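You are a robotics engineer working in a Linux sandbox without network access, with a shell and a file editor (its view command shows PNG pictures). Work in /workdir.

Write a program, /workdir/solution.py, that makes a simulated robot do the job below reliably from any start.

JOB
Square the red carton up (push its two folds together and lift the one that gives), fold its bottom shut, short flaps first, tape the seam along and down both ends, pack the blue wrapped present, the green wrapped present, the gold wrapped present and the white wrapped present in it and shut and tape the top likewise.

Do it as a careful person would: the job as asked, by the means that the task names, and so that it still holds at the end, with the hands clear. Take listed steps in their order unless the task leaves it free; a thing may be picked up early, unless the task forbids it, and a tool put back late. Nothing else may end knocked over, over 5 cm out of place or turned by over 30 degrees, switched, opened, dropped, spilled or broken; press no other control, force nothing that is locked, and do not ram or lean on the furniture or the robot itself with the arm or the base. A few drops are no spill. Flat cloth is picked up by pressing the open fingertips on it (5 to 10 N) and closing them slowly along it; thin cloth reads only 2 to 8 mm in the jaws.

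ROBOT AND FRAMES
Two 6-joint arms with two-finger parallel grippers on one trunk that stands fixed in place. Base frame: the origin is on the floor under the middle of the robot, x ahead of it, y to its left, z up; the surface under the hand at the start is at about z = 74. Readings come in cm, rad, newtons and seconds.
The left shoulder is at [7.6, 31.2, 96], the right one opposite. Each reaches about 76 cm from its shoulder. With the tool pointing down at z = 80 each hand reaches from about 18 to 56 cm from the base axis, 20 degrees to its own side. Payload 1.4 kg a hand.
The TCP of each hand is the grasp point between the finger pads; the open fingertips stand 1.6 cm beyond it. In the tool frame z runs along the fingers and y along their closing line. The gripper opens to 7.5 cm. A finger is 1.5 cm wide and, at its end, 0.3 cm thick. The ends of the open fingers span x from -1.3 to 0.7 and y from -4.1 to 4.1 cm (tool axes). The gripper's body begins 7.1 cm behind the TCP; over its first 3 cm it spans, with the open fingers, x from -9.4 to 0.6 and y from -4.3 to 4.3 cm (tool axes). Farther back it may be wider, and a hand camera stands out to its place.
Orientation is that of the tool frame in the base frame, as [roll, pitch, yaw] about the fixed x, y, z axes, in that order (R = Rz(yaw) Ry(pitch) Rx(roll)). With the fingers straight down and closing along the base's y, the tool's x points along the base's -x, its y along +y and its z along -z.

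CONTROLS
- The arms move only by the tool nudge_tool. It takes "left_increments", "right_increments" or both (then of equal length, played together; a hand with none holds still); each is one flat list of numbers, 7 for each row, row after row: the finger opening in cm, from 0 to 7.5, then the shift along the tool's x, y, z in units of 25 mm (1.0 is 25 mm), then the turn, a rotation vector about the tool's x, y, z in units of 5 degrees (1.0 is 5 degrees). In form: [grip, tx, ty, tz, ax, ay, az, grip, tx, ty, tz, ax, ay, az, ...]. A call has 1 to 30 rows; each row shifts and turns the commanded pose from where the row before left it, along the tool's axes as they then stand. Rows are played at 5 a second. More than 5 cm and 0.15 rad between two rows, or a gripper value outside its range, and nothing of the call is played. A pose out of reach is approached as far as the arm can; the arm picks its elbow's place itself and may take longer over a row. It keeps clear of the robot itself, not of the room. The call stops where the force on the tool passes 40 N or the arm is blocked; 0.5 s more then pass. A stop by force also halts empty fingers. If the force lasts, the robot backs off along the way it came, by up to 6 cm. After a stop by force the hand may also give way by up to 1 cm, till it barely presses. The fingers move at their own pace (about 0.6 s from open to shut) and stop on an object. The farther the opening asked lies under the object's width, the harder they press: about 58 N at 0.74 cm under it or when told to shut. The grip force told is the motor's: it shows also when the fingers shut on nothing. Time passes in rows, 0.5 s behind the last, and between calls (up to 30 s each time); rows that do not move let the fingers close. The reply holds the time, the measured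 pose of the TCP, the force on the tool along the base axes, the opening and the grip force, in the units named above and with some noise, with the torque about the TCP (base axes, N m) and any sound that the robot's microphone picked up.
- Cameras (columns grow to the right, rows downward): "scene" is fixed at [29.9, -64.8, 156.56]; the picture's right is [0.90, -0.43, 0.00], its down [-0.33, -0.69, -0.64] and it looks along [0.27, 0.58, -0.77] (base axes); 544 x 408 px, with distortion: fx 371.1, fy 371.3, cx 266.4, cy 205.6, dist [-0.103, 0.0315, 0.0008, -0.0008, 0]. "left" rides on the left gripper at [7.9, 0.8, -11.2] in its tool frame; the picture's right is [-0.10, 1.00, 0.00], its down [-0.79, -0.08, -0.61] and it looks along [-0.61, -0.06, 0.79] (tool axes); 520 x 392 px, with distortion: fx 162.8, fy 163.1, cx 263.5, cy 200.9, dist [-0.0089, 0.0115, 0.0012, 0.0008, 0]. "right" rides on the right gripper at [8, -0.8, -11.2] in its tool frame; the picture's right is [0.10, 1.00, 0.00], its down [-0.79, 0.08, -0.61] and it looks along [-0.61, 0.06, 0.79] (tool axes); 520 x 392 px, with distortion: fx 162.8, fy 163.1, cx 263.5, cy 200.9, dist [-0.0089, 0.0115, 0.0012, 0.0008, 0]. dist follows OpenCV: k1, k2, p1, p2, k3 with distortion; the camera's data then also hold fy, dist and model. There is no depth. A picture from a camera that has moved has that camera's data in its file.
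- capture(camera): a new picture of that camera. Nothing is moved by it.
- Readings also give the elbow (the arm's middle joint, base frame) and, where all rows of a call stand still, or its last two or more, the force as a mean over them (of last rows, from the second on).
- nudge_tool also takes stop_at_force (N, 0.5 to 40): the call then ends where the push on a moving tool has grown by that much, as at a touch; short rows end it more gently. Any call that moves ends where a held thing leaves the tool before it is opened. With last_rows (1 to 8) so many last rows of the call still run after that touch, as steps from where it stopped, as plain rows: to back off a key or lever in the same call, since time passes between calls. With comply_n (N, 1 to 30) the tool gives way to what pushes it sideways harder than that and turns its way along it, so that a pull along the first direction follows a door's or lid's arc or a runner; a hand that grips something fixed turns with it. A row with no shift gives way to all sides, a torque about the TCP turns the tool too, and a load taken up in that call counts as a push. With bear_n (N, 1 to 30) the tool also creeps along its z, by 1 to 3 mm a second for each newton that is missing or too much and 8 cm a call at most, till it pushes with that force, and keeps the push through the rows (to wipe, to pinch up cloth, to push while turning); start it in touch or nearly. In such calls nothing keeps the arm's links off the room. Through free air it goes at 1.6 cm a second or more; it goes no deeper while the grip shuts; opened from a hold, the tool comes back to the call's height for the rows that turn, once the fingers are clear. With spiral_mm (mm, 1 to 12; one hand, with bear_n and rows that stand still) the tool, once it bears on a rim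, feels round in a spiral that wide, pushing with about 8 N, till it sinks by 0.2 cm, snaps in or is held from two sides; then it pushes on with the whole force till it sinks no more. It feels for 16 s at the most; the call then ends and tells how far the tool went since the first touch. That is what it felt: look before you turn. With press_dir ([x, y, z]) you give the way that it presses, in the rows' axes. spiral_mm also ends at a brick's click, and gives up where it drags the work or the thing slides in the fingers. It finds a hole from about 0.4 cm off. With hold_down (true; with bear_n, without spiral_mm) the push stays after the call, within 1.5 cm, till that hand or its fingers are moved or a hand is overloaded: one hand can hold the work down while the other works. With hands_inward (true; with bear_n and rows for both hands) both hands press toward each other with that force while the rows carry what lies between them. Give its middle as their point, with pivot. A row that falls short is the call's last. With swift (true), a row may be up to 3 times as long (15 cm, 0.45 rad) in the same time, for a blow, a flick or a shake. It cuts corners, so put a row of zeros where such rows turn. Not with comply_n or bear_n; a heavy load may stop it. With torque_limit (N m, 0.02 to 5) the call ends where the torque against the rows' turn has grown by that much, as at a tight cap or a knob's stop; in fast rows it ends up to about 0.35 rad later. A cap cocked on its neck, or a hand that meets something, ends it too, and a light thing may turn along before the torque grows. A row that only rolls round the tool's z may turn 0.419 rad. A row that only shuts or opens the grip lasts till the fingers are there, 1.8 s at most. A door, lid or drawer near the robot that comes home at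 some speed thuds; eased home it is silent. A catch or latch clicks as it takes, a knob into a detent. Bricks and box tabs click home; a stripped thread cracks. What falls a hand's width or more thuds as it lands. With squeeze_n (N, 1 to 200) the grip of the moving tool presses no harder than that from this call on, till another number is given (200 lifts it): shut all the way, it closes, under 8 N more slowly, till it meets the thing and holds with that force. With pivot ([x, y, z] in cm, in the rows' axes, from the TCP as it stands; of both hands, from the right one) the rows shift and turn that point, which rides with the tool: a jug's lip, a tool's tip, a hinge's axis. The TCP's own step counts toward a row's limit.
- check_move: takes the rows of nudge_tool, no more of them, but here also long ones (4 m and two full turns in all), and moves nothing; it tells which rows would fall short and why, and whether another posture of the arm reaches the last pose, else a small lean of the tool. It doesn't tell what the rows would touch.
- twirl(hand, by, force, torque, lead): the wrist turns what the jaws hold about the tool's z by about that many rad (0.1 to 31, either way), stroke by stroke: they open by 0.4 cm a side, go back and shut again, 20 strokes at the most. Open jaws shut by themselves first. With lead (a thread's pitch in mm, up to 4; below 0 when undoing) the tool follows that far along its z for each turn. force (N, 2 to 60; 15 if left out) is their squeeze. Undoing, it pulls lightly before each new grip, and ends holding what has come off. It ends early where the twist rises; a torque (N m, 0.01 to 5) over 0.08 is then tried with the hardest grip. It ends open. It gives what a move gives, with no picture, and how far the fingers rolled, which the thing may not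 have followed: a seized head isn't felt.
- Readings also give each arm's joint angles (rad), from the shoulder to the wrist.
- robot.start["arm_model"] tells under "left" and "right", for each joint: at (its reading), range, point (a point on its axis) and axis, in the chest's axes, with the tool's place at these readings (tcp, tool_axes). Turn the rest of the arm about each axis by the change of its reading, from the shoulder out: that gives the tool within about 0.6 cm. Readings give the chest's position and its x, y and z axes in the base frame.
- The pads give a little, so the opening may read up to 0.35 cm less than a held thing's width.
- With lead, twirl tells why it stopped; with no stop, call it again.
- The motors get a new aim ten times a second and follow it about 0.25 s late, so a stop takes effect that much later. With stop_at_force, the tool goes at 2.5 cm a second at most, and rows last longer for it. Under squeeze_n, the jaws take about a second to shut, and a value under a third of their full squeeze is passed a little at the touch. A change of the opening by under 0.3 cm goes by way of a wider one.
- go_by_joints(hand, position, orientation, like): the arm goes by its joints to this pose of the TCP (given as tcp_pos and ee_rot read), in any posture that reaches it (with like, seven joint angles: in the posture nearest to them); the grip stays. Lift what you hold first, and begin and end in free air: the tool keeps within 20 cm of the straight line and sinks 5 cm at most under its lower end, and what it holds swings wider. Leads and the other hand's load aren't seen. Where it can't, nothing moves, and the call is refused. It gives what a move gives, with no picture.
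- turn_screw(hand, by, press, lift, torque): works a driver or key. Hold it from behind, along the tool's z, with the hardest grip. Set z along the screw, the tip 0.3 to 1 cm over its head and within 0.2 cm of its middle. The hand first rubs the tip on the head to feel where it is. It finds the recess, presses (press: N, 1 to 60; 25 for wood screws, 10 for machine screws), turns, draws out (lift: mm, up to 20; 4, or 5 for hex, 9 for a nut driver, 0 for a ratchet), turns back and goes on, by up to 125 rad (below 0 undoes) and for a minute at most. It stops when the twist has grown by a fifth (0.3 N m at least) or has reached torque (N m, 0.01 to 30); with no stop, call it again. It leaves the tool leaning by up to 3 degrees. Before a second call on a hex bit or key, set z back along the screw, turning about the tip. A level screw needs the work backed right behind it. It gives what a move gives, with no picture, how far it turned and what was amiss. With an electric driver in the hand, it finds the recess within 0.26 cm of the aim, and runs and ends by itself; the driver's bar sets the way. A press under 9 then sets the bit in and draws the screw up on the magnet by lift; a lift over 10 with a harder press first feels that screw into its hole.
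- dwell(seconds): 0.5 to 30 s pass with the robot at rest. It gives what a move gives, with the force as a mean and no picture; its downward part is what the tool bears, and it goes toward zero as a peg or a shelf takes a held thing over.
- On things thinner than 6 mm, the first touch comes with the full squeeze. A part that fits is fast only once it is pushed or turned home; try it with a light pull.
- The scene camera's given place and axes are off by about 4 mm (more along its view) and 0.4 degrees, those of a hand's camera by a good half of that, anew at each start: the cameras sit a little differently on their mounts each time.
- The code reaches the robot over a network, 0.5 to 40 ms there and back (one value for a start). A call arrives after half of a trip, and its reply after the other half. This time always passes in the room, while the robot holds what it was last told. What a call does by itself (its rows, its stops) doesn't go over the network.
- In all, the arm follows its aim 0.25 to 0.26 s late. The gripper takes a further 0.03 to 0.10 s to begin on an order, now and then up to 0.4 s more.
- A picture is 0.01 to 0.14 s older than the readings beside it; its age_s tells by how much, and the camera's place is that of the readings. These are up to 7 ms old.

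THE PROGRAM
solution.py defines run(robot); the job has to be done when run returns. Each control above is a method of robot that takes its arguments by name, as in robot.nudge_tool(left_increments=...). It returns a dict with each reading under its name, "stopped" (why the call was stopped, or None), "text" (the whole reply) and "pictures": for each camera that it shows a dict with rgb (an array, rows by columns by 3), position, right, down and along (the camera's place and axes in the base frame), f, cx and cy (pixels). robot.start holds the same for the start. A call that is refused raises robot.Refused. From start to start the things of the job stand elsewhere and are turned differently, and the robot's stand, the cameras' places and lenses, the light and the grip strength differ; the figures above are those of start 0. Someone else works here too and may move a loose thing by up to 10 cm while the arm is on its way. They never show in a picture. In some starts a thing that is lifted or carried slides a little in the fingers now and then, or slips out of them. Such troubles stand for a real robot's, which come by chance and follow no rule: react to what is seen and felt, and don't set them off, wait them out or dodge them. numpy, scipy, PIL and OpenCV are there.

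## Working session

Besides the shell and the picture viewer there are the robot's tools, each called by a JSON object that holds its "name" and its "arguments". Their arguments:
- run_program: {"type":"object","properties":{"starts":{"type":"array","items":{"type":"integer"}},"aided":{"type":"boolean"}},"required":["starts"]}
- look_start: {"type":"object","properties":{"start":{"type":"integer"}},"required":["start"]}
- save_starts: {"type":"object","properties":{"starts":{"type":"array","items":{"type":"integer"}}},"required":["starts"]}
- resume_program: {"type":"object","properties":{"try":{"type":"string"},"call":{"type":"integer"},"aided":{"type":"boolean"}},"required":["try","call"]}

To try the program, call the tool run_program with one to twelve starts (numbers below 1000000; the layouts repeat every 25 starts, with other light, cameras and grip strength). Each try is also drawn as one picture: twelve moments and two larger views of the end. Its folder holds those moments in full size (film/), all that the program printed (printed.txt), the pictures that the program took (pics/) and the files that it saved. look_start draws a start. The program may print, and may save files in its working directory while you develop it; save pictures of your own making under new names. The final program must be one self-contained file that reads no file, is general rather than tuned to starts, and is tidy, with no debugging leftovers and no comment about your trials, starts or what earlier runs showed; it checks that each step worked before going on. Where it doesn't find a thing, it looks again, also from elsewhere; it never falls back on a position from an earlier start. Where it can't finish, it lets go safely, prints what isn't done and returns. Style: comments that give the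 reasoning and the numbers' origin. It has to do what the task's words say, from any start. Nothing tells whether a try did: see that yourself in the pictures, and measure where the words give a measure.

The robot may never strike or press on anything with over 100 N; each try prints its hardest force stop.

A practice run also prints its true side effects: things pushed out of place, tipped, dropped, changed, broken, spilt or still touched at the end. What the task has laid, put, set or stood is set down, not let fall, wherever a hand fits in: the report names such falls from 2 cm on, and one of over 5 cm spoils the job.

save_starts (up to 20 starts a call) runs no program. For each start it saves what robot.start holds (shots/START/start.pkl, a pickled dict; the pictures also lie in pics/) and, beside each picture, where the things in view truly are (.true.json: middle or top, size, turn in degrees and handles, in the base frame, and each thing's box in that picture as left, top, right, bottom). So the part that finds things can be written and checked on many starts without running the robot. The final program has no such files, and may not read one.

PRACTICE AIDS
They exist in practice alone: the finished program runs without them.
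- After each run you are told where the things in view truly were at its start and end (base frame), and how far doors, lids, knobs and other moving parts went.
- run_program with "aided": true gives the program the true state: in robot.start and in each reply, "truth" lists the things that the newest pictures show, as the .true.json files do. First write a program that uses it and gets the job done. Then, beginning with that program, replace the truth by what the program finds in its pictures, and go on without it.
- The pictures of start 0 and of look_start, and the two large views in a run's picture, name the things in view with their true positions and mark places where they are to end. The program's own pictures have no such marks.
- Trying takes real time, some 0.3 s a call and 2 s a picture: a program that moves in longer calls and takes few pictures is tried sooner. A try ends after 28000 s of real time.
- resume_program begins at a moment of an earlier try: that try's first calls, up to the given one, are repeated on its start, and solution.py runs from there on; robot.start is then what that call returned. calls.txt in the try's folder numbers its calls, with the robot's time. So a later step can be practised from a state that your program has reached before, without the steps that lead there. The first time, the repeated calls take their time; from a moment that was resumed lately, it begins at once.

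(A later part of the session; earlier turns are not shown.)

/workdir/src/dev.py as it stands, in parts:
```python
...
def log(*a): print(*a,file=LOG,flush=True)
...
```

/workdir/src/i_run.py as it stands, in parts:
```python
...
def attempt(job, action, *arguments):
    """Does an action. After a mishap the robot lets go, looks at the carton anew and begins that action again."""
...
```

```bash
cd /workdir; cat > tools/sum.sh <<'E'
#!/bin/bash
# sum.sh [run no] : last step reached and retries
cd /workdir; N=${1:-$(ls runs | tail -1 | cut -d_ -f1)}; for R in runs/${N}_*; do echo "#### $R $(grep '^==' $R/log.txt | tail -1)"; awk '/^==/{s=$2} /RETRY/{print "  ",s,$0}' $R/log.txt | sed "s/'//g; s/attempt[0-9]*, //; s/ [a-z]b90//g" | cut -c1-190 | head -${2:-5}; done
E
chmod +x tools/sum.sh; tools/sum.sh
```

```text
#### runs/060_start100 == blue 335 t641
   blue 370 RETRY the blue present is not in the carton [pack1968] T 41.2,-12.4,79.2/17 r91
   blue 393 RETRY the blue present is not to be found [pack1931, take_present1791, spy994] T 41.2,-12.4,79.2/17 r91
   blue 416 RETRY the blue present is not to be found [pack1931, take_present1791, spy994] T 41.2,-12.4,79.2/17 r91
   blue 439 RETRY the blue present is not to be found [pack1931, take_present1791, spy994] T 41.2,-12.4,79.2/17 r91
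#### runs/060_start101 == tape 171 t338
   square 73 RETRY the carton is not as expected [square1268, bend1244, look901] T 46.7,-11.1,80.0/- r135 
   tape 231 RETRY the roller did not find the near edge [tape1738, run_tape1694] T 29.6,-7.2,87.1/140 r92
   tape 293 RETRY the gun was stopped [tape1738, run_tape1688, go1609] T 29.6,-7.4,87.1/140 r-
   tape 321 RETRY the gun is not to be found [tape1737, take_gun1567, spy994] T 31.7,-5.8,87.1/149 r92
   tape 343 RETRY the gun is not to be found [tape1737, take_gun1567, spy994] T 31.7,-5.8,87.1/149 r92
#### runs/060_start102 == blue 299 t561
   blue 323 RETRY the blue present is not in the carton [pack1968] T 42.1,-13.2,79.2/16 r91
   blue 346 RETRY the blue present is not to be found [pack1931, take_present1791, spy994] T 42.1,-13.2,79.2/16 r91
   blue 369 RETRY the blue present is not to be found [pack1931, take_present1791, spy994] T 42.1,-13.2,79.2/16 r91
   blue 392 RETRY the blue present is not to be found [pack1931, take_present1791, spy994] T 42.1,-13.2,79.2/16 r91
#### runs/060_start103 == gun 144 t300
   gun 148 RETRY the right hand cannot reach [ 60. -68.  81.] [turn_gun1732, take_gun1568, travel392] T 41.1,-15.2,87.1/144 r- bb53 fb54 lb88 rb88
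   gun 156 RETRY no room or reach for the right hand [turn_gun1730, fetching1556, choose2132, choose424] T 40.2,-15.0,87.1/146 r- bb53 fb53 lb88 rb88
   gun 164 RETRY no room or reach for the right hand [turn_gun1730, fetching1556, choose2132, choose424] T 40.2,-15.0,87.1/146 r- bb53 fb53 lb88 rb88
   gun 172 RETRY no room or reach for the right hand [turn_gun1730, fetching1556, choose2132, choose424] T 40.2,-15.0,87.1/146 r- bb53 fb53 lb88 rb88
#### runs/060_start104 == blue 297 t573
   blue 332 RETRY the blue present is not in the carton [pack1968] T 41.8,-12.5,79.2/17 r91
   blue 355 RETRY the blue present is not to be found [pack1931, take_present1791, spy994] T 41.8,-12.5,79.2/17 r91
   blue 378 RETRY the blue present is not to be found [pack1931, take_present1791, spy994] T 41.8,-12.5,79.2/17 r91
   blue 401 RETRY the blue present is not to be found [pack1931, take_present1791, spy994] T 41.8,-12.5,79.2/17 r91
#### runs/060_start105 == turn1 140 t256
   square 41 RETRY the right hand was stopped on its way [square1259, raise_fold1184, lay_out1171, drag1152, take_up923, park915, travel404] T -/- r2 
   turn1 140 RETRY no room or reach for the left hand [stand_up1974, turn_over1304, choose2132, choose424] T 45.6,-13.0,82.3/-89 r91 
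   turn1 148 RETRY no room or reach for the left hand [stand_up1974, turn_over1304, choose2132, choose424] T 45.6,-13.0,82.3/-89 r91 
   turn1 156 RETRY no room or reach for the left hand [stand_up1974, turn_over1304, choose2132, choose424] T 45.6,-13.0,82.3/-89 r91 
   turn1 164 RETRY no room or reach for the left hand [stand_up1974, turn_over1304, choose2132, choose424] T 45.6,-13.0,82.3/-89 r91 
#### runs/060_start106 == green 393 t716
   turn2 325 RETRY the carton did not turn [tip1993, turn_over1326] T 41.7,-11.3,87.1/168 r91
   green 415 RETRY the green present is not in the carton [pack1968] T 41.3,-12.7,79.2/17 r91
   green 438 RETRY the green present is not to be found [pack1931, take_present1791, spy994] T 41.3,-12.7,79.2/17 r91
   green 461 RETRY the green present is not to be found [pack1931, take_present1791, spy994] T 41.3,-12.7,79.2/17 r91
   green 484 RETRY the green present is not to be found [pack1931, take_present1791, spy994] T 41.3,-12.7,79.2/17 r91
#### runs/060_start107 == tape 154 t328
   tape 182 RETRY the tape does not stick to the far wall [tape1738, run_tape1675] T 40.8,-13.2,87.1/144 r91 bb88
   tape 208 RETRY the carton is not as expected [tape1738, run_tape1667, flatten1629, look901] T 40.5,-13.1,87.1/145 r90 bb52 fb53 lb87 rb87
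   tape 234 RETRY the carton is not as expected [tape1738, run_tape1667, flatten1629, look901] T 40.5,-13.1,87.1/145 r90 bb52 fb53 lb87 rb87
   tape 260 RETRY the carton is not as expected [tape1738, run_tape1667, flatten1629, look901] T 40.5,-13.1,87.1/145 r90 bb52 fb53 lb87 rb87
#### runs/060_start108 == blue 305 t577
   clear 18 RETRY the hand missed the blue present [clear_table1906, move_present1888, take_present1799, grasp938] T 45.7,-25.3,74.7/- r2 
   blue 327 RETRY the blue present is not in the carton [pack1968] T 41.9,-13.4,79.2/16 r91
   blue 350 RETRY the blue present is not to be found [pack1931, take_present1791, spy994] T 41.9,-13.4,79.2/16 r91
   blue 373 RETRY the blue present is not to be found [pack1931, take_present1791, spy994] T 41.9,-13.4,79.2/16 r91
   blue 396 RETRY the blue present is not to be found [pack1931, take_present1791, spy994] T 41.9,-13.4,79.2/16 r91
#### runs/060_start109 == square 17 t19
   square 60 RETRY the carton is not as expected [square1268, bend1244, look901] T 39.8,3.0,86.1/-105 r75 
   square 92 RETRY the carton did not stay square [square1273] T 40.8,5.8,77.3/-103 r15 
   square 117 RETRY the carton did not stay square [square1273] T 40.0,4.5,77.1/-104 r13 
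   square 150 RETRY the carton did not stay square [square1273] T 41.2,8.9,77.5/-103 r16 
#### runs/060_start110 == blue 279 t525
   blue 314 RETRY the blue present is not in the carton [pack1968] T 44.2,-13.1,79.2/15 r91
   blue 337 RETRY the blue present is not to be found [pack1931, take_present1791, spy994] T 44.2,-13.1,79.2/15 r91
   blue 360 RETRY the blue present is not to be found [pack1931, take_present1791, spy994] T 44.2,-13.1,79.2/15 r91
   blue 383 RETRY the blue present is not to be found [pack1931, take_present1791, spy994] T 44.2,-13.1,79.2/15 r91
#### runs/060_start111 == face 388 t696
   clear 19 RETRY the gold present cannot be reached [clear_table1906, move_present1888, take_present1789] T 43.3,-21.1,74.7/-87 r2 
   swivel 161 RETRY the carton is not as expected [face_work1978, swivel1354, look901] T 40.5,-11.8,87.1/146 r93 
   swivel 173 RETRY the carton is not as expected [face_work1978, swivel1346, look901] T 40.5,-11.8,87.1/146 r93 
   swivel 185 RETRY the carton is not as expected [face_work1978, swivel1346, look901] T 40.5,-11.8,87.1/146 r93 
   face 392 RETRY the carton is not as expected [face_packing1988, swivel1346, look901] T 42.0,-12.0,79.2/-4 r92
```

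```bash
cd /workdir && wc -l src/*.py && cat src/a_geom.py src/b_arm.py
```

```text
    98 src/a_geom.py
   327 src/b_arm.py
   337 src/c_see.py
   295 src/d_job.py
    85 src/dev.py
   297 src/e_square.py
     6 src/exp.py
   175 src/f_shut.py
   217 src/g_tape.py
   222 src/h_pack.py
   105 src/i_run.py
  2164 total
import contextlib
import itertools
from collections import namedtuple

import cv2
import numpy as np
from scipy.linalg import block_diag
from scipy.ndimage import generate_binary_structure, map_coordinates, minimum_filter
from scipy.spatial import cKDTree
from scipy.spatial.transform import Rotation

# Lengths are in cm, forces in N, angles in degrees unless they are joint angles.
X, Y, Z = np.eye(3)
O = np.zeros(3)


class Trouble(Exception):
    """A step did not work."""


# ---------------------------------------------------------------- geometry
# The helpers take arrays of angles too, so that many poses are judged at once.

def col(v):
    return np.asarray(v, float)[..., None]


def norm(v):
    return np.linalg.norm(v, axis=-1)


def unit(v):
    return np.asarray(v, float) / col(norm(v))


def cos(a):
    return np.cos(np.radians(a))


def sin(a):
    return np.sin(np.radians(a))


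def az(a):
    """Level unit vector at this azimuth."""
    return X * col(cos(a)) + Y * col(sin(a))


def azimuth(v):
    return np.degrees(np.arctan2(v[..., 1], v[..., 0]))


def wrap(a, period=360):
    return (a + period / 2) % period - period / 2


def mix(a, b, t):
    return a + (b - a) * np.clip(t, 0, 1)


def rot(axis, angle):
    v = np.asarray(axis) * col(np.radians(angle))
    return Rotation.from_rotvec(v.reshape(-1, 3)).as_matrix().reshape(v.shape + (3,))


def rotvec(R):
    return Rotation.from_matrix(R).as_rotvec(degrees=True)


def frame(z, x):
    """Tool axes with the fingers along z and the flat side turned towards x."""
    z, x = np.broadcast_arrays(unit(z), x)
    x = unit(x - z * col((x * z).sum(-1)))
    return np.stack([x, np.cross(z, x), z], -1)


def aim(heading, dip, roll=0):
    """Tool axes: fingers towards heading and dipping, flat side and camera below."""
    f, c, s = az(heading), col(cos(dip)), col(sin(dip))
    z, x = f * c - Z * s, -f * s - Z * c
    return frame(z, x * col(cos(roll)) + np.cross(z, x) * col(sin(roll)))


def grid(*axes):
    return np.array(list(itertools.product(*axes)), float)


class Box:
    def __init__(self, centre, axes, size):
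        self.centre, self.axes, self.half = np.array(centre, float), axes, np.array(size, float) / 2

    def distance(self, points):
        """Negative inside."""
        d = abs((points - self.centre) @ self.axes) - self.half
        return norm(np.maximum(d, 0)) + np.minimum(d.max(-1), 0)

    def corners(self):
        return self.centre + grid(*[(-1, 1)] * 3) * self.half @ self.axes.T


# ---------------------------------------------------------------- the arms
# Link lengths and joint ranges are those of the robot's arm model.
BASE_X, BASE_Y, BASE_Z, SHOULDER, UPPER, FORE, CRANK, WRIST = 6, 30, 96, 2, 26.4, 24.5, 6, 7.4
TCP = np.array([4.4, 0, 16.63])          # from the wrist's centre, in tool axes
RANGE = np.array([[-2.58, 3.02], [-1.54, 2.06], [.03, 3.05], [-1.536, 1.536], [.035, 3.107], [-2.06, 2.06]])
STIFFNESS = np.array([80, 80, 80, 10, 10, 10]) * 100.0   # N cm/rad, from the give under load
FRICTION = np.array([60, 60, 60, 7, 7, 7.0])             # N cm
TIP = np.array([0, 0, 1.6])
CAMERA = np.array([8, 0, -11.2])
OPEN = 7.5
# The robot's own plate, mast and arm bases, with the 1 cm that its controller keeps from them.
STAND = [Box(centre, np.eye(3), size) for centre, size in (
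    ([4, 0, 83], [26, 92, 8]), ([-5, 0, 125], [7, 7, 80]), ([6, 30, 93], [10, 10, 14]), ([6, -30, 93], [10, 10, 14]))]

# Where the tool's working point shall be, the tool's axes, the opening, and the force to exert there.
Aim = namedtuple('Aim', 'x R grip force', defaults=(None, None, None, O))


def inverse(side, p, R, zero=0):
    """Joint angles for a TCP pose, counted from zero, and how far (rad) they are from their limits."""
    x, z = R[..., 0], R[..., 2]
    w = p - R @ TCP - [BASE_X, side * BASE_Y, BASE_Z]
    psi = azimuth(w)
    out, left = az(psi), az(psi + 90)
    yaw = np.arcsin(np.clip((z * left).sum(-1), -1, 1))
    dip = np.arctan2(-z[..., 2], (z * out).sum(-1))
    under = -col(np.sin(dip)) * out - col(np.cos(dip)) * Z
    roll = np.arctan2((np.cross(under, x) * z).sum(-1), (under * x).sum(-1))
    a, h = (w * out).sum(-1) - SHOULDER - WRIST * np.cos(dip), w[..., 2] + WRIST * np.sin(dip)
    span, fore = np.hypot(a, h), np.hypot(FORE, CRANK)
    bend = np.arccos(np.clip((span ** 2 - UPPER ** 2 - fore ** 2) / (2 * UPPER * fore), -1, 1))
    lean = np.arctan2(a, h) - np.arctan2(fore * np.sin(bend), UPPER + fore * np.cos(bend))
    elbow = bend + np.arctan2(CRANK, FORE)
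    q = np.stack([-side * np.radians(psi), lean, elbow, dip - lean - elbow + np.pi / 2,
                  np.pi / 2 + side * yaw, -side * roll], -1) - zero
    margin = np.minimum(q - RANGE[:, 0], RANGE[:, 1] - q).min(-1)
    return q, np.minimum(margin, (UPPER + fore - span) / 10)


def forward(side, q):
    """TCP, tool axes, and a point on each joint's axis with that axis."""
    q = np.degrees(np.moveaxis(q, -1, 0))
    out, left = az(-side * q[0]), az(90 - side * q[0])

    def leaning(a):
        return out * col(sin(a)) + Z * col(cos(a))

    base = 0 * out + [BASE_X, side * BASE_Y, BASE_Z]
    shoulder = base + SHOULDER * out
    elbow = shoulder + UPPER * leaning(q[1])
    pitch = elbow + FORE * leaning(q[1] + q[2]) + CRANK * leaning(q[1] + q[2] - 90)
    ahead, over = leaning(q[1:4].sum(0)), leaning(q[1:4].sum(0) - 90)
    wrist = pitch + WRIST * ahead
    z = ahead * col(sin(q[4])) - side * left * col(cos(q[4]))
    R = frame(z, -over * col(cos(q[5])) + side * np.cross(z, over) * col(sin(q[5])))
    return (wrist + R @ TCP, R, np.stack([base, shoulder, elbow, pitch, wrist, wrist], -2),
            np.stack([0 * z - side * Z, left, left, left, side * over, -side * z], -2))


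def hand_balls(gap):
    """The gripper as balls (x, y, z, radius) in tool axes."""
    h = gap / 2
    finger = [(.1, h + .15, 1.1, .55), (-.3, h + .4, -.6, 1), (-.6, h + 1, -3.6, 1.3), (-4.2, h + 1, -2.9, 1.3),
              (-8, h + 1.1, -5.5, 1.4), (-1, 2.7, -8.4, 1.8), (-7.8, 2.7, -8.4, 1.8)]
    body = [(-4.4, 0, -10, 3.6), (-4.4, 0, -13.5, 3.6), (-4.4, 0, -17, 4), (3.5, 0, -12, 1.2), (8.6, 0, -11.8, 2)]
    return np.array([(x, s * y, z, r) for x, y, z, r in finger for s in (1, -1)] + body)


class Arm:
    def __init__(self, bot, name, side):
        self.bot, self.name, self.side = bot, name, side
        self.at = TIP                     # the working point, in tool axes
        self.carry()
        self.taken = None                 # the name of what it holds, and the hand's pose as it took that
        self.grip = min(OPEN, self.gap())
        self.zero, self.offset = np.zeros(6), O      # how far the joints and the arm's base are off their readings
        self.rest()

    def gap(self):
        return self.bot.state[self.name + '_finger_gap']

    def reading(self):
        state = self.bot.state
        return (np.array(state[self.name + '_tcp_pos'], float),
                Rotation.from_euler('xyz', state[self.name + '_ee_rot']).as_matrix())

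    def bearing(self, p):
        return azimuth(p - [BASE_X, self.side * BASE_Y, 0])

    def angles(self, p, R):
        """What the joints read at a true pose, and their margin."""
        return inverse(self.side, p - self.offset, R, self.zero)

    def true(self, q):
        p, R = forward(self.side, q + self.zero)[:2]
        return p + self.offset, R

    def pose(self):
        return self.true(inverse(self.side, *self.reading())[0])

    def correct(self, zero, offset):
        """Takes on the errors that pictures have shown. The hand stays where it is."""
        q = self.angles(self.p, self.R)[0]
        self.zero, self.offset = zero, offset
        self.p, self.R = self.true(q)

    def rest(self):
        """At the start and after a stop the command is the measured pose."""
        self.command, self.force = self.reading(), O
        self.p, self.R = self.pose()

    def point(self):
        p, R = self.pose()
        return p + R @ self.at

    def aimed(self):
        return self.p + self.R @ self.at

    def joints(self):
        return inverse(self.side, self.p, self.R)[0]

    def levers(self, q, at):
        p, R, points, axes = forward(self.side, q)
        return np.cross(axes, (p + R @ at)[..., None, :] - points)

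    def weight_torque(self, q):
        return self.levers(q, self.load[1]) @ Z * self.load[0]

    def pushing(self):
        """The force that the working point exerts, from how far the soft joints lag (good to 1 N)."""
        q = inverse(self.side, *self.reading())[0]
        torque = (inverse(self.side, *self.command)[0] - q) * STIFFNESS - self.weight_torque(q)
        return np.linalg.lstsq(self.levers(q, self.at) / col(FRICTION), torque / FRICTION, rcond=None)[0]

    def balls(self, q, gap):
        """Centres and radii of balls that cover the arm, the hand and what it holds."""
        p, R, points, axes = forward(self.side, q)
        hand = np.vstack([hand_balls(gap), self.held])
        shoulder, elbow, pitch, wrist = (points[..., i, :] for i in (1, 2, 3, 4))
        over = self.side * axes[..., 4, :]
        crank = 4.5 * unit(np.cross(pitch - elbow, axes[..., 2, :]))
        links = [(wrist + 5.8 * over, 4), (pitch, 4.6), (elbow, 5.5), (mix(shoulder, elbow, .6), 4.5)]
        links += [(mix(elbow + crank, pitch, t), 4) for t in (.1, .33, .55, .78)]
        centres = np.concatenate([p[..., None, :] + hand[:, :3] @ np.swapaxes(R, -1, -2),
                                  np.stack([c for c, _ in links], -2)], -2)
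        return centres, np.r_[hand[:, 3], [r for _, r in links]]

    def row(self, p, R, grip, force):
        """One row. The joints are springs, so the command leads the aim by what force and load bend them."""
        q, margin = self.angles(p, R)
        x = p + R @ self.at
        for _ in range(20):
            if q[3] > RANGE[3, 1]:        # high up the wrist cannot point as steeply, so the hand leans
                R = rot(az(self.bearing(p) + 90), -1.5) @ R
                p = x - R @ self.at
                q, margin = self.angles(p, R)
        if margin < -.15:
            raise Trouble('the %s hand cannot reach %s' % (self.name, p.round()))
        lead = (self.levers(q, self.at) @ force + self.weight_torque(q)) / STIFFNESS
        p1, R1 = forward(self.side, np.clip(q + lead, RANGE[:, 0] + .01, RANGE[:, 1] - .01))[:2]
        p0, R0 = self.command
        shift, turn = R0.T @ (p1 - p0), rotvec(R0.T @ R1)
        allowed = 1 / max(1, norm(shift) / 4.9, norm(turn) / 8.5)
        shift, turn = shift * allowed, turn * allowed
        self.command = p0 + R0 @ shift, R0 @ rot(turn, 1)
        self.p, self.R, self.grip, self.force = p, R, grip, force
        return [float(v) for v in (grip, *shift / 2.5, *turn / 5)]

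    def move(self, x=None, R=None, grip=None, force=O, step=3., **options):
        return self.bot.move({self: [Aim(x, R, grip, force)]}, step, **options)

    def carry(self, balls=(), load=(0, O)):
        """Notes what the hand holds, in tool axes: balls that cover it, and its weight with the place of that."""
        self.held, self.load = np.reshape(balls, (-1, 4)), load

    def shift(self, by, **options):
        return self.move(self.aimed() + by, **options)


class Bot:
    """Both arms, and the things that they have to keep clear of."""

    def __init__(self, robot):
        self.robot, self.state = robot, robot.start
        self.left, self.right = Arm(self, 'left', 1), Arm(self, 'right', -1)
        self.table = 74.
        self.things, self.heard = {}, ''
        self.random = np.random.default_rng(0)

    def other(self, arm):
        return self.right if arm is self.left else self.left

    def play(self, steps, **options):
        """Plays (TCP, axes, opening, force) steps. Tells whether they ran to their end."""
        for k in range(0, len(next(iter(steps.values()))), 30):
            rows = {arm.name + '_increments': [v for step in own[k:k + 30] for v in arm.row(*step)]
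                    for arm, own in steps.items()}
            self.state = self.robot.nudge_tool(**rows, **options)
            self.heard += ''.join(line for line in self.state['text'].splitlines() if line.startswith('heard'))
            stopped = self.state['stopped'] or 'out of reach' in self.state['text']
            if stopped:
                self.left.rest()
                self.right.rest()
            for arm in steps:
                if arm.taken and arm.gap() < 1:
                    raise Trouble('the %s has slipped from the hand' % called(arm.taken[0]))
            if stopped:
                return False
        return True

    def wait(self, seconds):
        self.state = {**self.state, **self.robot.dwell(seconds=seconds)}

    def move(self, aims, step=3., **options):
        """Straight lines through the aims, with the hands in time; step is the way per row."""
        steps = {arm: [(arm.p, arm.R, arm.grip, arm.force)] for arm in aims}
        for leg in zip(*aims.values()):
            ends, count = [], 1
            for arm, goal in zip(aims, leg):
                p0, R0, grip0, force0 = steps[arm][-1]
                x0 = p0 + R0 @ arm.at
                x, R, grip, force = (old if new is None else new
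                                     for old, new in zip((x0, R0, grip0, force0), Aim(*goal)))
                turn = rotvec(R0.T @ R)
                count = max(count, norm(x - x0) / step, norm(x - R @ arm.at - p0) / step,
                            norm(turn) / min(7, 3.5 * step), norm(force - force0) / (2.5 * step))
                ends.append((arm, x0, x, R0, turn, grip, force0, force))
            for t in np.linspace(0, 1, int(np.ceil(count)) + 1)[1:]:
                for arm, x0, x, R0, turn, grip, force0, force in ends:
                    R = R0 @ rot(turn, t)
                    steps[arm].append((mix(x0, x, t) - R @ arm.at, R, grip, mix(force0, force, t)))
        return self.play({arm: own[1:] for arm, own in steps.items()}, **options)

    def boxes(self, ignore=()):
        return [box for name, boxes in self.things.items() if name not in ignore for box in boxes]

    def clearance(self, arm, q, gap, ignore=()):
        """The least distance of the arm from the table, the things and the other arm."""
        centres, radii = arm.balls(q, gap)
        free = centres[..., 2] - self.table
        for box in self.boxes(ignore) + STAND:
            free = np.minimum(free, box.distance(centres))
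        if 'arm' not in ignore:
            other = self.other(arm)
            for centre, radius in zip(*other.balls(other.joints(), other.grip)):
                free = np.minimum(free, norm(centres - centre) - radius - .7)     # the controller's own margin
        return (free - radii).min(-1)

    def apart(self, left_poses, right_poses, gap):
        """The least distance between the arms as they go through these poses together."""
        (a, ra), (b, rb) = (arm.balls(np.array([inverse(arm.side, x - R @ arm.at, R)[0] for x, R in poses]), gap)
                            for arm, poses in ((self.left, left_poses), (self.right, right_poses)))
        return (norm(a[:, :, None] - b[:, None]) - col(ra) - rb).min()

    def route(self, arm, goal, gap):
        """Joint angles of a free way, straight or else by one or two other postures, and the room that it keeps."""
        start = arm.joints()
        ends = self.clearance(arm, np.array([start, goal]), gap)
        t = np.linspace(0, 1, 17)[:, None]

        def slack(a, b, room):
            # Close to its ends the way may be as tight as they are.
            q = a[..., None, :] + (b - a)[..., None, :] * t
            wanted = np.minimum(ends[0] - .3 + 2 * room * norm(q - start), ends[1] - .3 + 2 * room * norm(q - goal))
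            return (self.clearance(arm, q, gap) - np.minimum(room, wanted)).min(-1)

        if slack(start, goal, 3) >= 0:
            return [start, goal], 3
        # First tried are the hand drawn back or lifted from either end, then postures at random.
        p, R = forward(arm.side, np.array([start, goal]))[:2]
        off = grid((0, 5, 10), (0, 5, 10, 16), (0, 8))[:, None]
        p = p + off[..., 1:2] * Z - off[..., :1] * R[..., 2] + off[..., 2:] * arm.side * Y
        drawn = inverse(arm.side, p, np.broadcast_to(R, p.shape + (3,)))[0].reshape(-1, 6)
        # 3 cm cover the lag of an arm at full speed.
        for count, spread, room in ((0, 0, 3), (300, .25, 3), (0, 0, 1.3), (400, .3, 1.3), (600, .6, 1.3), (600, .4, .5)):
            via = np.vstack([drawn, mix(start, goal, self.random.random((count, 1))) + self.random.normal(0, spread, (count, 6))])
            via = via[((via > RANGE[:, 0] + [0, 0, .7, .1, .1, .1]) & (via < RANGE[:, 1] - [0, 0, .3, .1, .1, .1])).all(1)]
            via = via[(norm(inverse(arm.side, *forward(arm.side, via)[:2])[0] - via) < .01) & (self.clearance(arm, via, gap) > room)]
            first, last = via[slack(start, via, room) >= 0], via[slack(via, goal, room) >= 0]
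            pairs = [(a, b) for a in first for b in last]
            pairs.sort(key=lambda ab: norm(ab[0] - start) + 1.2 * norm(ab[1] - ab[0]) + norm(goal - ab[1]))
            for a, b in pairs[:60]:
                if slack(a, b, room) >= 0:
                    return [start, a, b, goal], room
        raise Trouble('no free way for the %s hand' % arm.name)

    def travel(self, arm, x, R, grip=None):
        """Takes the working point to x through free air."""
        grip = arm.grip if grip is None else grip
        goal = inverse(arm.side, x - R @ arm.at, R)[0]
        if arm.angles(x - R @ arm.at, R)[1] < -.08:
            raise Trouble('the %s hand cannot reach %s' % (arm.name, np.round(x)))
        for _ in range(2):
            way, room = self.route(arm, goal, max(grip, arm.gap()))
            steps = []
            for a, b in zip(way, way[1:]):
                p, R = forward(arm.side, mix(a, b, col(np.linspace(0, 1, 11))))[:2]
                count = 10 * max(norm(np.diff(p, axis=0)).max() / (.8 + room), abs(b - a)[3:].sum() / 1.6,
                                 norm(rotvec(R[1:] @ np.swapaxes(R[:-1], 1, 2))).max() / 7.3)
                steps += [(*forward(arm.side, mix(a, b, t))[:2], grip, O)
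                          for t in np.linspace(0, 1, int(count) + 2)[1:]]
            if self.play({arm: steps}):
                return
        raise Trouble('the %s hand was stopped on its way' % arm.name)

    def rate(self, arm, poses, gap, ignore=(), room=2.):
        """Rates many ways at once: 1 where all poses keep 0.25 rad from the joints' limits and this room, 0 at none."""
        score = 1.
        for x, R, _, force in (Aim(*pose) for pose in poses):
            p, R = np.broadcast_arrays(col(x - R @ arm.at), R)
            score = np.minimum(score, arm.angles(p[..., 0], R)[1] / .25)
            alive = score > -.5
            q = inverse(arm.side, p[alive, :, 0], R[alive])[0]
            # An arm counts as blocked once a joint gives way by 10.5 degrees.
            give = np.degrees(abs(arm.levers(q, arm.at) @ force) / STIFFNESS).max(-1)
            score[alive] = np.minimum(score[alive], np.minimum(self.clearance(arm, q, gap, ignore) / room, (10.5 - give) / 2))
        return score

    def choose(self, arm, options, poses, gap, ignore=(), cost=0, room=2.):
        """The best of the options. poses(*option) lists points and axes; it is first called with all at once."""
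        score = self.rate(arm, poses(*options.T), gap, ignore, room)
        best = np.argmax(score - cost)
        if score[best] < -.3:
            raise Trouble('no room or reach for the %s hand' % arm.name)
        return options[best]
```

```bash
cd /workdir && cat src/c_see.py
```

```text
# ---------------------------------------------------------------- seeing

# Tints against the table (see View), and how far from each a pixel still counts for it.
COLOURS = dict(table=(0, 0, -.03, .2), red=(.85, .2, 0, .55), blue=(-.25, .85, -.15, .6), green=(-.7, .1, -.1, .5),
               gold=(-.05, -.28, .06, .27), white=(-.17, .3, .1, .25), steel=(-.6, .8, -.1, .45), orange=(.22, -.4, -.05, .32))


class View:
    """A picture without its lens distortion, and the camera that took it."""

    def __init__(self, picture, pivot=None):
        self.arm = None
        self.focal = np.array([picture['f'], picture.get('fy', picture['f'])])
        self.middle = np.array([picture['cx'], picture['cy']])
        K = np.array([[self.focal[0], 0, self.middle[0]], [0, self.focal[1], self.middle[1]], [0, 0, 1]])
        dist = np.array(picture.get('dist', np.zeros(5)), float)
        rgb = np.ascontiguousarray(picture['rgb'])
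        self.rgb = cv2.undistort(rgb, K, dist).astype(np.float32)
        self.open = cv2.undistort(np.full(rgb.shape[:2], 255, np.uint8), K, dist) == 255
        self.place = np.array(picture['position'], float)
        self.axes = np.column_stack([picture[k] for k in ('right', 'down', 'along')])
        # The camera is off its reading by a shift and a turn about the pivot, and these depend on the robot's errors.
        self.pivot = self.place if pivot is None else pivot
        self.error, self.depends = np.zeros(6), None
        # Colours as log ratios to green, which shade does not change.
        logs = np.log(cv2.GaussianBlur(self.rgb, (0, 0), .7) + 2)
        self.red, self.blue, self.light = logs[..., 0] - logs[..., 1], logs[..., 2] - logs[..., 1], np.exp(logs.max(-1))
        # The bright wood of the table is the reference against colour cast and exposure.
        colour = np.stack([self.red, self.blue, .3 * logs.max(-1)], -1)
        wood = colour[self.open & (abs(self.red - .25) < .15) & (abs(self.blue + .45) < .15) & (self.light > 100)]
        self.tint = colour - (np.median(wood, 0) if len(wood) > 2000 else [.25, -.45, 1.52])

    def camera(self, error=None):
        error = self.error if error is None else error
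        turn = rot(error[3:], 1)
        return self.pivot + error[:3] + turn @ (self.place - self.pivot), turn @ self.axes

    def project(self, points, error=None):
        place, axes = self.camera(error)
        local = (points - place) @ axes
        return self.middle + self.focal * local[..., :2] / np.maximum(local[..., 2:], 1e-3)

    def rays(self, pixels):
        flat = (pixels - self.middle) / self.focal
        return np.concatenate([flat, np.ones_like(flat[..., :1])], -1) @ self.camera()[1].T

    def on_level(self, pixels, z):
        place, rays = self.camera()[0], self.rays(pixels)
        return place + rays * (z - place[2]) / np.minimum(rays[..., 2:], -1e-3)

    def read(self, image, pixels):
        """The image at these pixels; zero outside."""
        u, v = np.moveaxis(np.clip(pixels + 1.5, 0, np.array(image.shape[1::-1]) + 1).astype(int), -1, 0)
        return np.pad(image, [(1, 1)] * 2 + [(0, 0)] * (image.ndim - 2))[v, u]

    def cover(self, centres, radii):
        """Leaves out what these balls may hide."""
        place = self.camera()[0]
        small = np.moveaxis(np.mgrid[:self.open.shape[0]:4, :self.open.shape[1]:4][::-1], 0, -1) + 1.5
        way = norm(centres - place)
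        hidden = (unit(self.rays(small)) @ (centres - place).T > np.sqrt(np.maximum(way ** 2 - radii ** 2, 0))).any(-1)
        self.open &= ~np.kron(hidden, np.ones((4, 4), bool))[:self.open.shape[0], :self.open.shape[1]]

    def hide(self, points, by=2):
        """Leaves out the convex hull of these points."""
        place, axes = self.camera()
        if ((points - place) @ axes[:, 2]).min() > .5:
            hull = cv2.convexHull(self.project(points).round().astype(np.int32))
            self.open &= ~grow(cv2.fillConvexPoly(np.zeros(self.open.shape, np.uint8), hull, 1), by)

    def likeness(self, name):
        """From 1 at this colour down to -1 well away from it; 0 where the view is not open."""
        *colour, radius = COLOURS[name]
        return np.clip(2 - 2 * norm(self.tint - colour) / radius, -1, 1) * self.open

    def carton_mask(self):
        """Red, without ribbons and the small pictures on the leaflet."""
        _, labels, stats, _ = cv2.connectedComponentsWithStats(grow(shrink(self.red > .8, 1), 1).astype(np.uint8))
        areas = np.r_[0, stats[1:, cv2.CC_STAT_AREA]]
        return (areas > .12 * areas.max())[labels]

    def border(self, mask):
        """Points on the border of a mask, set onto the steepest change of colour, with their outward normals."""
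        v, u = np.nonzero(mask & ~shrink(mask, 1) & shrink(self.open, 3))
        soft = cv2.GaussianBlur(mask.astype(np.float32), (0, 0), 1.8)
        normals = -unit(np.stack([np.gradient(soft, axis=a)[v, u] for a in (1, 0)], -1) + 1e-9)
        steps = np.arange(-2, 4.1, .5)
        line = np.stack([u, v], -1)[:, None] + normals[:, None] * col(steps)
        colours = np.stack([map_coordinates(self.rgb[..., c], line.T[::-1], order=1, mode='nearest').T for c in range(3)], -1)
        change = norm(np.diff(colours, axis=1)) ** 3 + 1e-9
        return line[:, 0] + normals * col(change @ (steps[:-1] + 2.25) / change.sum(1)), normals


def shrink(mask, by):
    return cv2.erode(mask.astype(np.uint8), np.ones((2 * by + 1,) * 2), borderValue=0) > 0


def grow(mask, by):
    return cv2.dilate(mask.astype(np.uint8), np.ones((2 * by + 1,) * 2)) > 0


def hits(solid, origin, rays):
    """Which rays meet a solid: boxes given as centres, axes and half sizes."""
    centres, axes, half = solid
    start, way = np.einsum('bi,bij->bj', origin - centres, axes), np.einsum('ni,bij->nbj', rays, axes) + 1e-12
    near, far = (-start - np.sign(way) * half) / way, (-start + np.sign(way) * half) / way
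    return (np.maximum(near.max(-1), 0) < far.min(-1)).any(-1)


def edge_marks(solid, spacing):
    """Marks along the boxes' edges: which box, where in it (-1 to 1), and along which of its axes."""
    marks = []
    for box, half in enumerate(solid[2]):
        for axis in np.nonzero(half > .5)[0]:
            count = int(2 * half[axis] / spacing) + 1
            marks += [(box, *np.roll([(2 * k + 1) / count - 1, a, b], axis), axis)
                      for k in range(count) for a in (-1, 1) for b in (-1, 1)]
    marks = np.array(marks)
    return marks[:, 0].astype(int), marks[:, 1:4], marks[:, 4].astype(int)


def marked(solid, box, where):
    return solid[0][box] + np.einsum('nij,nj->ni', solid[1][box], where * solid[2][box])


def outline(view, solid, marks):
    """The marks that lie on the solid's outline in open parts of the picture, with their outward normals."""
    box, where, axis = marks
    points, place = marked(solid, box, where), view.camera()[0]
    pixels = view.project(points)
    seen = np.nonzero(view.read(view.open, pixels))[0]
    along = view.project(points + .05 * solid[1][box, :, axis])[seen] - pixels[seen]
    normals = unit(along[:, ::-1] * [1, -1] + 1e-12)
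    sides = [hits(solid, place, view.rays(pixels[seen] + s * normals)) for s in (-.4, .4)]
    edge = sides[0] != sides[1]
    seen, normals = seen[edge], (normals * col(2. * sides[0] - 1))[edge]
    # Narrow slits between the boards do not show.
    wide = ~hits(solid, place, view.rays(pixels[seen] + 4 * normals))
    return seen[wide], normals[wide]


def fit(shape, guess, doubt, views, borders, errors, spacing=1.2, reach=14):
    """Fits the outline of shape(numbers), and the cameras' errors, to borders in the pictures.

    errors: what is known of the latter, as mean and covariance.
    Returns the numbers, the share of the outline that has found a border, and the errors anew.
    """
    guess, doubt = np.array(guess, float), np.array(doubt, float)
    free = np.nonzero(doubt)[0]
    numbers, marks = guess.copy(), edge_marks(shape(guess), spacing)
    trust = block_diag(np.diag(1 / doubt[free]), np.linalg.inv(np.linalg.cholesky(errors[1])))
    before = np.r_[guess[free], errors[0]]
    now = before.copy()
    # A border that runs across the outline counts as 40 pixels away.
    trees = [cKDTree(np.c_[points, 28 * normals]) for points, normals in borders]
    for scale in np.r_[np.geomspace(reach, 1.5, 9), 1.5, 1.5]:
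        solid = shape(numbers)
        varied = [shape(numbers + .02 * np.eye(len(guess))[k]) for k in free]
        rows, misses, found, shown = [trust], [trust @ (before - now)], 0, 0
        for k, (view, (points, _), tree) in enumerate(zip(views, borders, trees)):
            view.error = now[len(free) + 6 * k:][:6]
            on, normals = outline(view, solid, marks)
            shown += len(on)
            if len(on) == 0 or len(points) == 0:
                continue
            box, where = marks[0][on], marks[1][on]
            spots = marked(solid, box, where)
            pixels = view.project(spots)
            gap = points[tree.query(np.c_[pixels, 28 * normals])[1]] - pixels
            moved = np.tile(pixels, (len(now), 1, 1))
            for j, other in enumerate(varied):
                moved[j] = view.project(marked(other, box, where))
            for j in range(6):
                moved[len(free) + 6 * k + j] = view.project(spots, view.error + .02 * np.eye(6)[j])
            # The cut edges are not red, so from close by the border may be a board's thickness off.
            coarse = np.maximum(BOARD * view.focal[0] / norm(spots - view.place) / 2.5, 1)
            # Neighbouring marks err alike, so each is trusted less than it is sharp.
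            weight = 1 / (1 + (norm(gap) / (1.5 * np.maximum(scale, 1.5 * coarse))) ** 2) / (2 * scale ** .5 * coarse)
            rows.append(((moved - pixels) * normals).sum(-1).T / .02 * col(weight))
            misses.append((gap * normals).sum(-1) * weight)
            found += (norm(gap) < 2.5 * coarse).sum()
        rows = np.vstack(rows)
        covariance = np.linalg.inv(rows.T @ rows)
        now = now + covariance @ rows.T @ np.concatenate(misses)
        numbers[free] = now[:len(free)]
    # A guess that puts the outline out of sight gets no credit for it.
    return numbers, found / (shown + 10), (now[len(free):], covariance[len(free):, len(free):])


def patch(middle, first, second, colour, spacing=.7):
    """Marks (place, normal, colour, area) on a rectangle with these half sides; it faces first x second."""
    counts = [int(2 * norm(side) / spacing) + 1 for side in (first, second)]
    spots = grid(*[(2 * np.arange(n) + 1) / n - 1 for n in counts]) @ [first, second] + middle
    facing = np.cross(first, second)
    return [(*spot, *unit(facing), list(COLOURS).index(colour), 4 * norm(facing) / len(spots)) for spot in spots]


def locate(views, marks, poses, table):
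    """The pose (x, y, yaw) on the table, near one of those given, at which coloured marks suit the pictures best."""
    marks = np.random.default_rng(0).permutation(np.array(marks))
    used, colour = np.unique(marks[:, 6].astype(int), return_inverse=True)
    sharp = [np.stack([view.likeness(list(COLOURS)[k]) for k in used], -1).astype(np.float32) for view in views]
    soft = [cv2.GaussianBlur(likeness, (0, 0), 1.2).reshape(likeness.shape) for likeness in sharp]

    def scores(poses, maps, some=slice(None)):
        turns, total = np.swapaxes(rot(Z, poses[:, 2]), 1, 2), 0
        points = marks[some, :3] @ turns + np.c_[poses[:, :2], np.full(len(poses), table)][:, None]
        for view, likeness in zip(views, maps):
            # A mark counts by the area that it shows to the camera.
            shown = np.maximum(((marks[some, 3:6] @ turns) * unit(view.camera()[0] - points)).sum(-1), 0) * marks[some, 7]
            found = np.take_along_axis(view.read(likeness, view.project(points)), colour[some][None, :, None], -1)
            kinds = np.eye(len(used))[colour[some]]
            sums, areas = (shown * found[..., 0]) @ kinds, shown @ kinds + 1e-9
            # One colour alone is not enough: much in the room is plain white.
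            total += sums.sum(-1) / areas.sum(-1) + .5 * np.minimum((sums / areas).min(-1) + .3, 0)
        return total / len(views)

    poses = poses[np.argsort(-scores(poses, soft, slice(48)))[:600]]
    for step, keep in ((.5, 12), (.3, 6), (.15, 3), (.08, 1)):
        best = poses[np.argsort(-scores(poses, soft))[:keep]]
        poses = (best[:, None] + step * grid(*[(-1, 0, 1)] * 2, (-10, -5, 0, 5, 10))).reshape(-1, 3)
    final = scores(poses, sharp)
    return poses[final.argmax()], final.max()


def table_edge(views, inner, outwards):
    """How far the table goes on from a row of points on it: to the first change of tint all along the row, or out of sight."""
    ways, change, seen = np.arange(0, 30, .25), 0, 0
    for view in views:
        pixels = view.project(inner + col(ways)[:, None] * outwards)
        tints, known = view.read(view.tint, pixels), view.read(view.open, pixels)
        known = known[4:] & known[:-4]
        # The grain changes the tint by about 0.05, the edge by over 0.15 even against a wooden floor.
        change += (np.minimum(norm(tints[4:] - tints[:-4]) / .15, 1) * known).sum(1)
        seen += known.sum(1)
    share = change / (seen + 8)
    first = np.argmax(share > .68)
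    return ways[2 + first + share[first:first + 5].argmax()] if share.max() > .68 else ways[np.argmin(seen > 8)]


# ---------------------------------------------------------------- the things
# Size, wrapping and ribbon, in the order in which the job names them.
PRESENTS = dict(blue=((11.5, 5.2, 3.8), 'gold'), green=((8.5, 5.5, 4), 'red'),
                gold=((7, 5, 3.4), 'blue'), white=((7.5, 5.4, 4), 'red'))
RIBBON = .9
LEAFLET = np.array([19.3, 42, 26.5])     # it stands like a tent, with its ridge over the middle
# The gun from the middle of its handle: x towards the roller, y towards the roll, z across.
ROLL, ROLLER, GUN_HALF = np.array([12.4, 2.45, 0]), np.array([23.4, -3.3, 0]), 2.9
HANDLE, HUB = np.array([6, 1.05, 1.0]), 3.65


def called(name):
    return name + ' present' if name in PRESENTS else name


def present_marks(name):
    size, ribbon = PRESENTS[name]
    a, b, c = np.diag(size) / 2
    marks = []
    # The ribbon crosses on the top and runs down the middle of each side. It is thin, so it counts double.
    for middle, u, v in ((2 * c, a, b), (c + a, b, c), (c - a, -b, c), (c + b, -a, c), (c - b, a, c)):
        du, dv = unit(u) * RIBBON / 2, unit(v) * RIBBON / 2 * (v is b)
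        marks += 2 * (patch(middle, du, v, ribbon, 1) + (patch(middle, u, dv, ribbon, 1) if v is b else []))
        for i, j in grid((-1, 1), (-1, 1)):
            marks += patch(middle + i * (u + du) / 2 + j * (v + dv) / 2, (u - du) / 2, (v - dv) / 2, name, .9)
    return marks


def gun_marks():
    top = 2 * GUN_HALF * Z
    return (patch(Z * (GUN_HALF + HANDLE[2]) + X, X * HANDLE[0], Y * HANDLE[1], 'steel', 1) * 2
            + patch(ROLL + top, 2.6 * X, 2.6 * Y, 'steel', 1)
            + [m for a in range(0, 360, 20) for m in patch(ROLL + top + 4.6 * az(a), .6 * X, .6 * Y, 'orange', 2)])


def leaflet_marks():
    """The white margin along its lower edge, the reddest pictures above that, and table before and beside it."""
    up, half = unit(LEAFLET * [.5, 0, 1]), LEAFLET[1] / 2 * Y
    return (patch(1.2 * up, up, half, 'white', 1) + patch(-.9 * X, .8 * X, half, 'table', 1)
            + [m for y in (-5.3, -15.8) for m in patch(7.3 * up + y * Y, 2.2 * up, 2.8 * Y, 'red', 1) * 2]
            + [m for s in (1, -1) for m in patch(s * (half + 1.5 * Y) + .5 * X, .5 * X, 1.5 * Y, 'table', 1) * 4])


# ---------------------------------------------------------------- the carton
# Inner half length and width, half heights of the long and the short walls, flap and board, as on the carton.
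LONG, SHORT, WALLS, FLAP, BOARD = 11., 8., (5.05, 4.7), 8., .35
STANDING, ON_LONG_WALL, ON_SHORT_WALL = np.eye(3), rot(X, 90), rot(Y, 90)


def carton_solid(numbers, stance, table):
    """The twelve boards. numbers: x, y, yaw, the angle between the walls, four upper and four lower flaps.

    The walls and flaps go round from the long one at -y by way of the short one at +x.
    """
    corners = col([-1, 1, 1, -1]) * LONG * X + col([-1, -1, 1, 1]) * SHORT * az(numbers[3])
    along = unit(np.roll(corners, -1, 0) - corners)
    out, length, height = np.cross(along, Z), np.tile([LONG, SHORT], 2), np.tile(WALLS, 2)
    middle = corners + along * col(length) + out * BOARD / 2
    centres, ups = [middle], [np.tile(Z, (4, 1))]
    for end, angles in ((Z, numbers[4:8]), (-Z, numbers[8:12])):
        ups.append(end * col(cos(angles)) - out * col(sin(angles)))
        centres.append(middle + end * col(height) + ups[-1] * FLAP / 2)
    ups, along = np.vstack(ups), np.tile(along, (3, 1))
    turn = rot(Z, numbers[2]) @ stance
    centres, axes = np.vstack(centres) @ turn.T, turn @ np.stack([along, np.cross(ups, along), ups], -1)
    half = np.c_[np.r_[length, length - .25, length - .25], [BOARD / 2] * 12, np.r_[height, [FLAP / 2] * 8]]
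    lowest = (centres[:, 2] - (abs(axes[:, 2]) * half).sum(-1)).min()
    return centres + [numbers[0], numbers[1], table - lowest], axes, half


class Carton:
    def __init__(self, numbers, stance, table):
        self.numbers, self.stance, self.table = np.array(numbers, float), stance, table
        self.solid = carton_solid(self.numbers, stance, table)
        self.centre, self.yaw, self.rack = self.solid[0][:4].mean(0), self.numbers[2], self.numbers[3]
        self.upper, self.axes = self.numbers[4:8], rot(Z, self.yaw) @ stance
        self.rim = self.centre + WALLS[0] * Z

    def changed(self, pose=None, rack=None, upper=None, lower=None, stance=None):
        numbers = self.numbers.copy()
        for where, new in ((slice(0, 3), pose), (3, rack), (slice(4, 8), upper), (slice(8, 12), lower)):
            if new is not None:
                numbers[where] = new
        return Carton(numbers, self.stance if stance is None else stance, self.table)

    def at(self, along=0, across=0, above=0):
        """A point from the middle of the standing carton's rim: along the seam, to its left, and upwards."""
        return self.rim + az(self.yaw) * col(along) + az(self.yaw + 90) * col(across) + Z * col(above)

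    def boards(self):
        return [Box(centre, axes, 2 * half) for centre, axes, half in zip(*self.solid)]

    def bounds(self):
        corners = (np.vstack([board.corners() for board in self.boards()]) - self.centre) @ self.axes
        return Box(self.centre + self.axes @ (corners.min(0) + corners.max(0)) / 2, self.axes, np.ptp(corners, axis=0))
```

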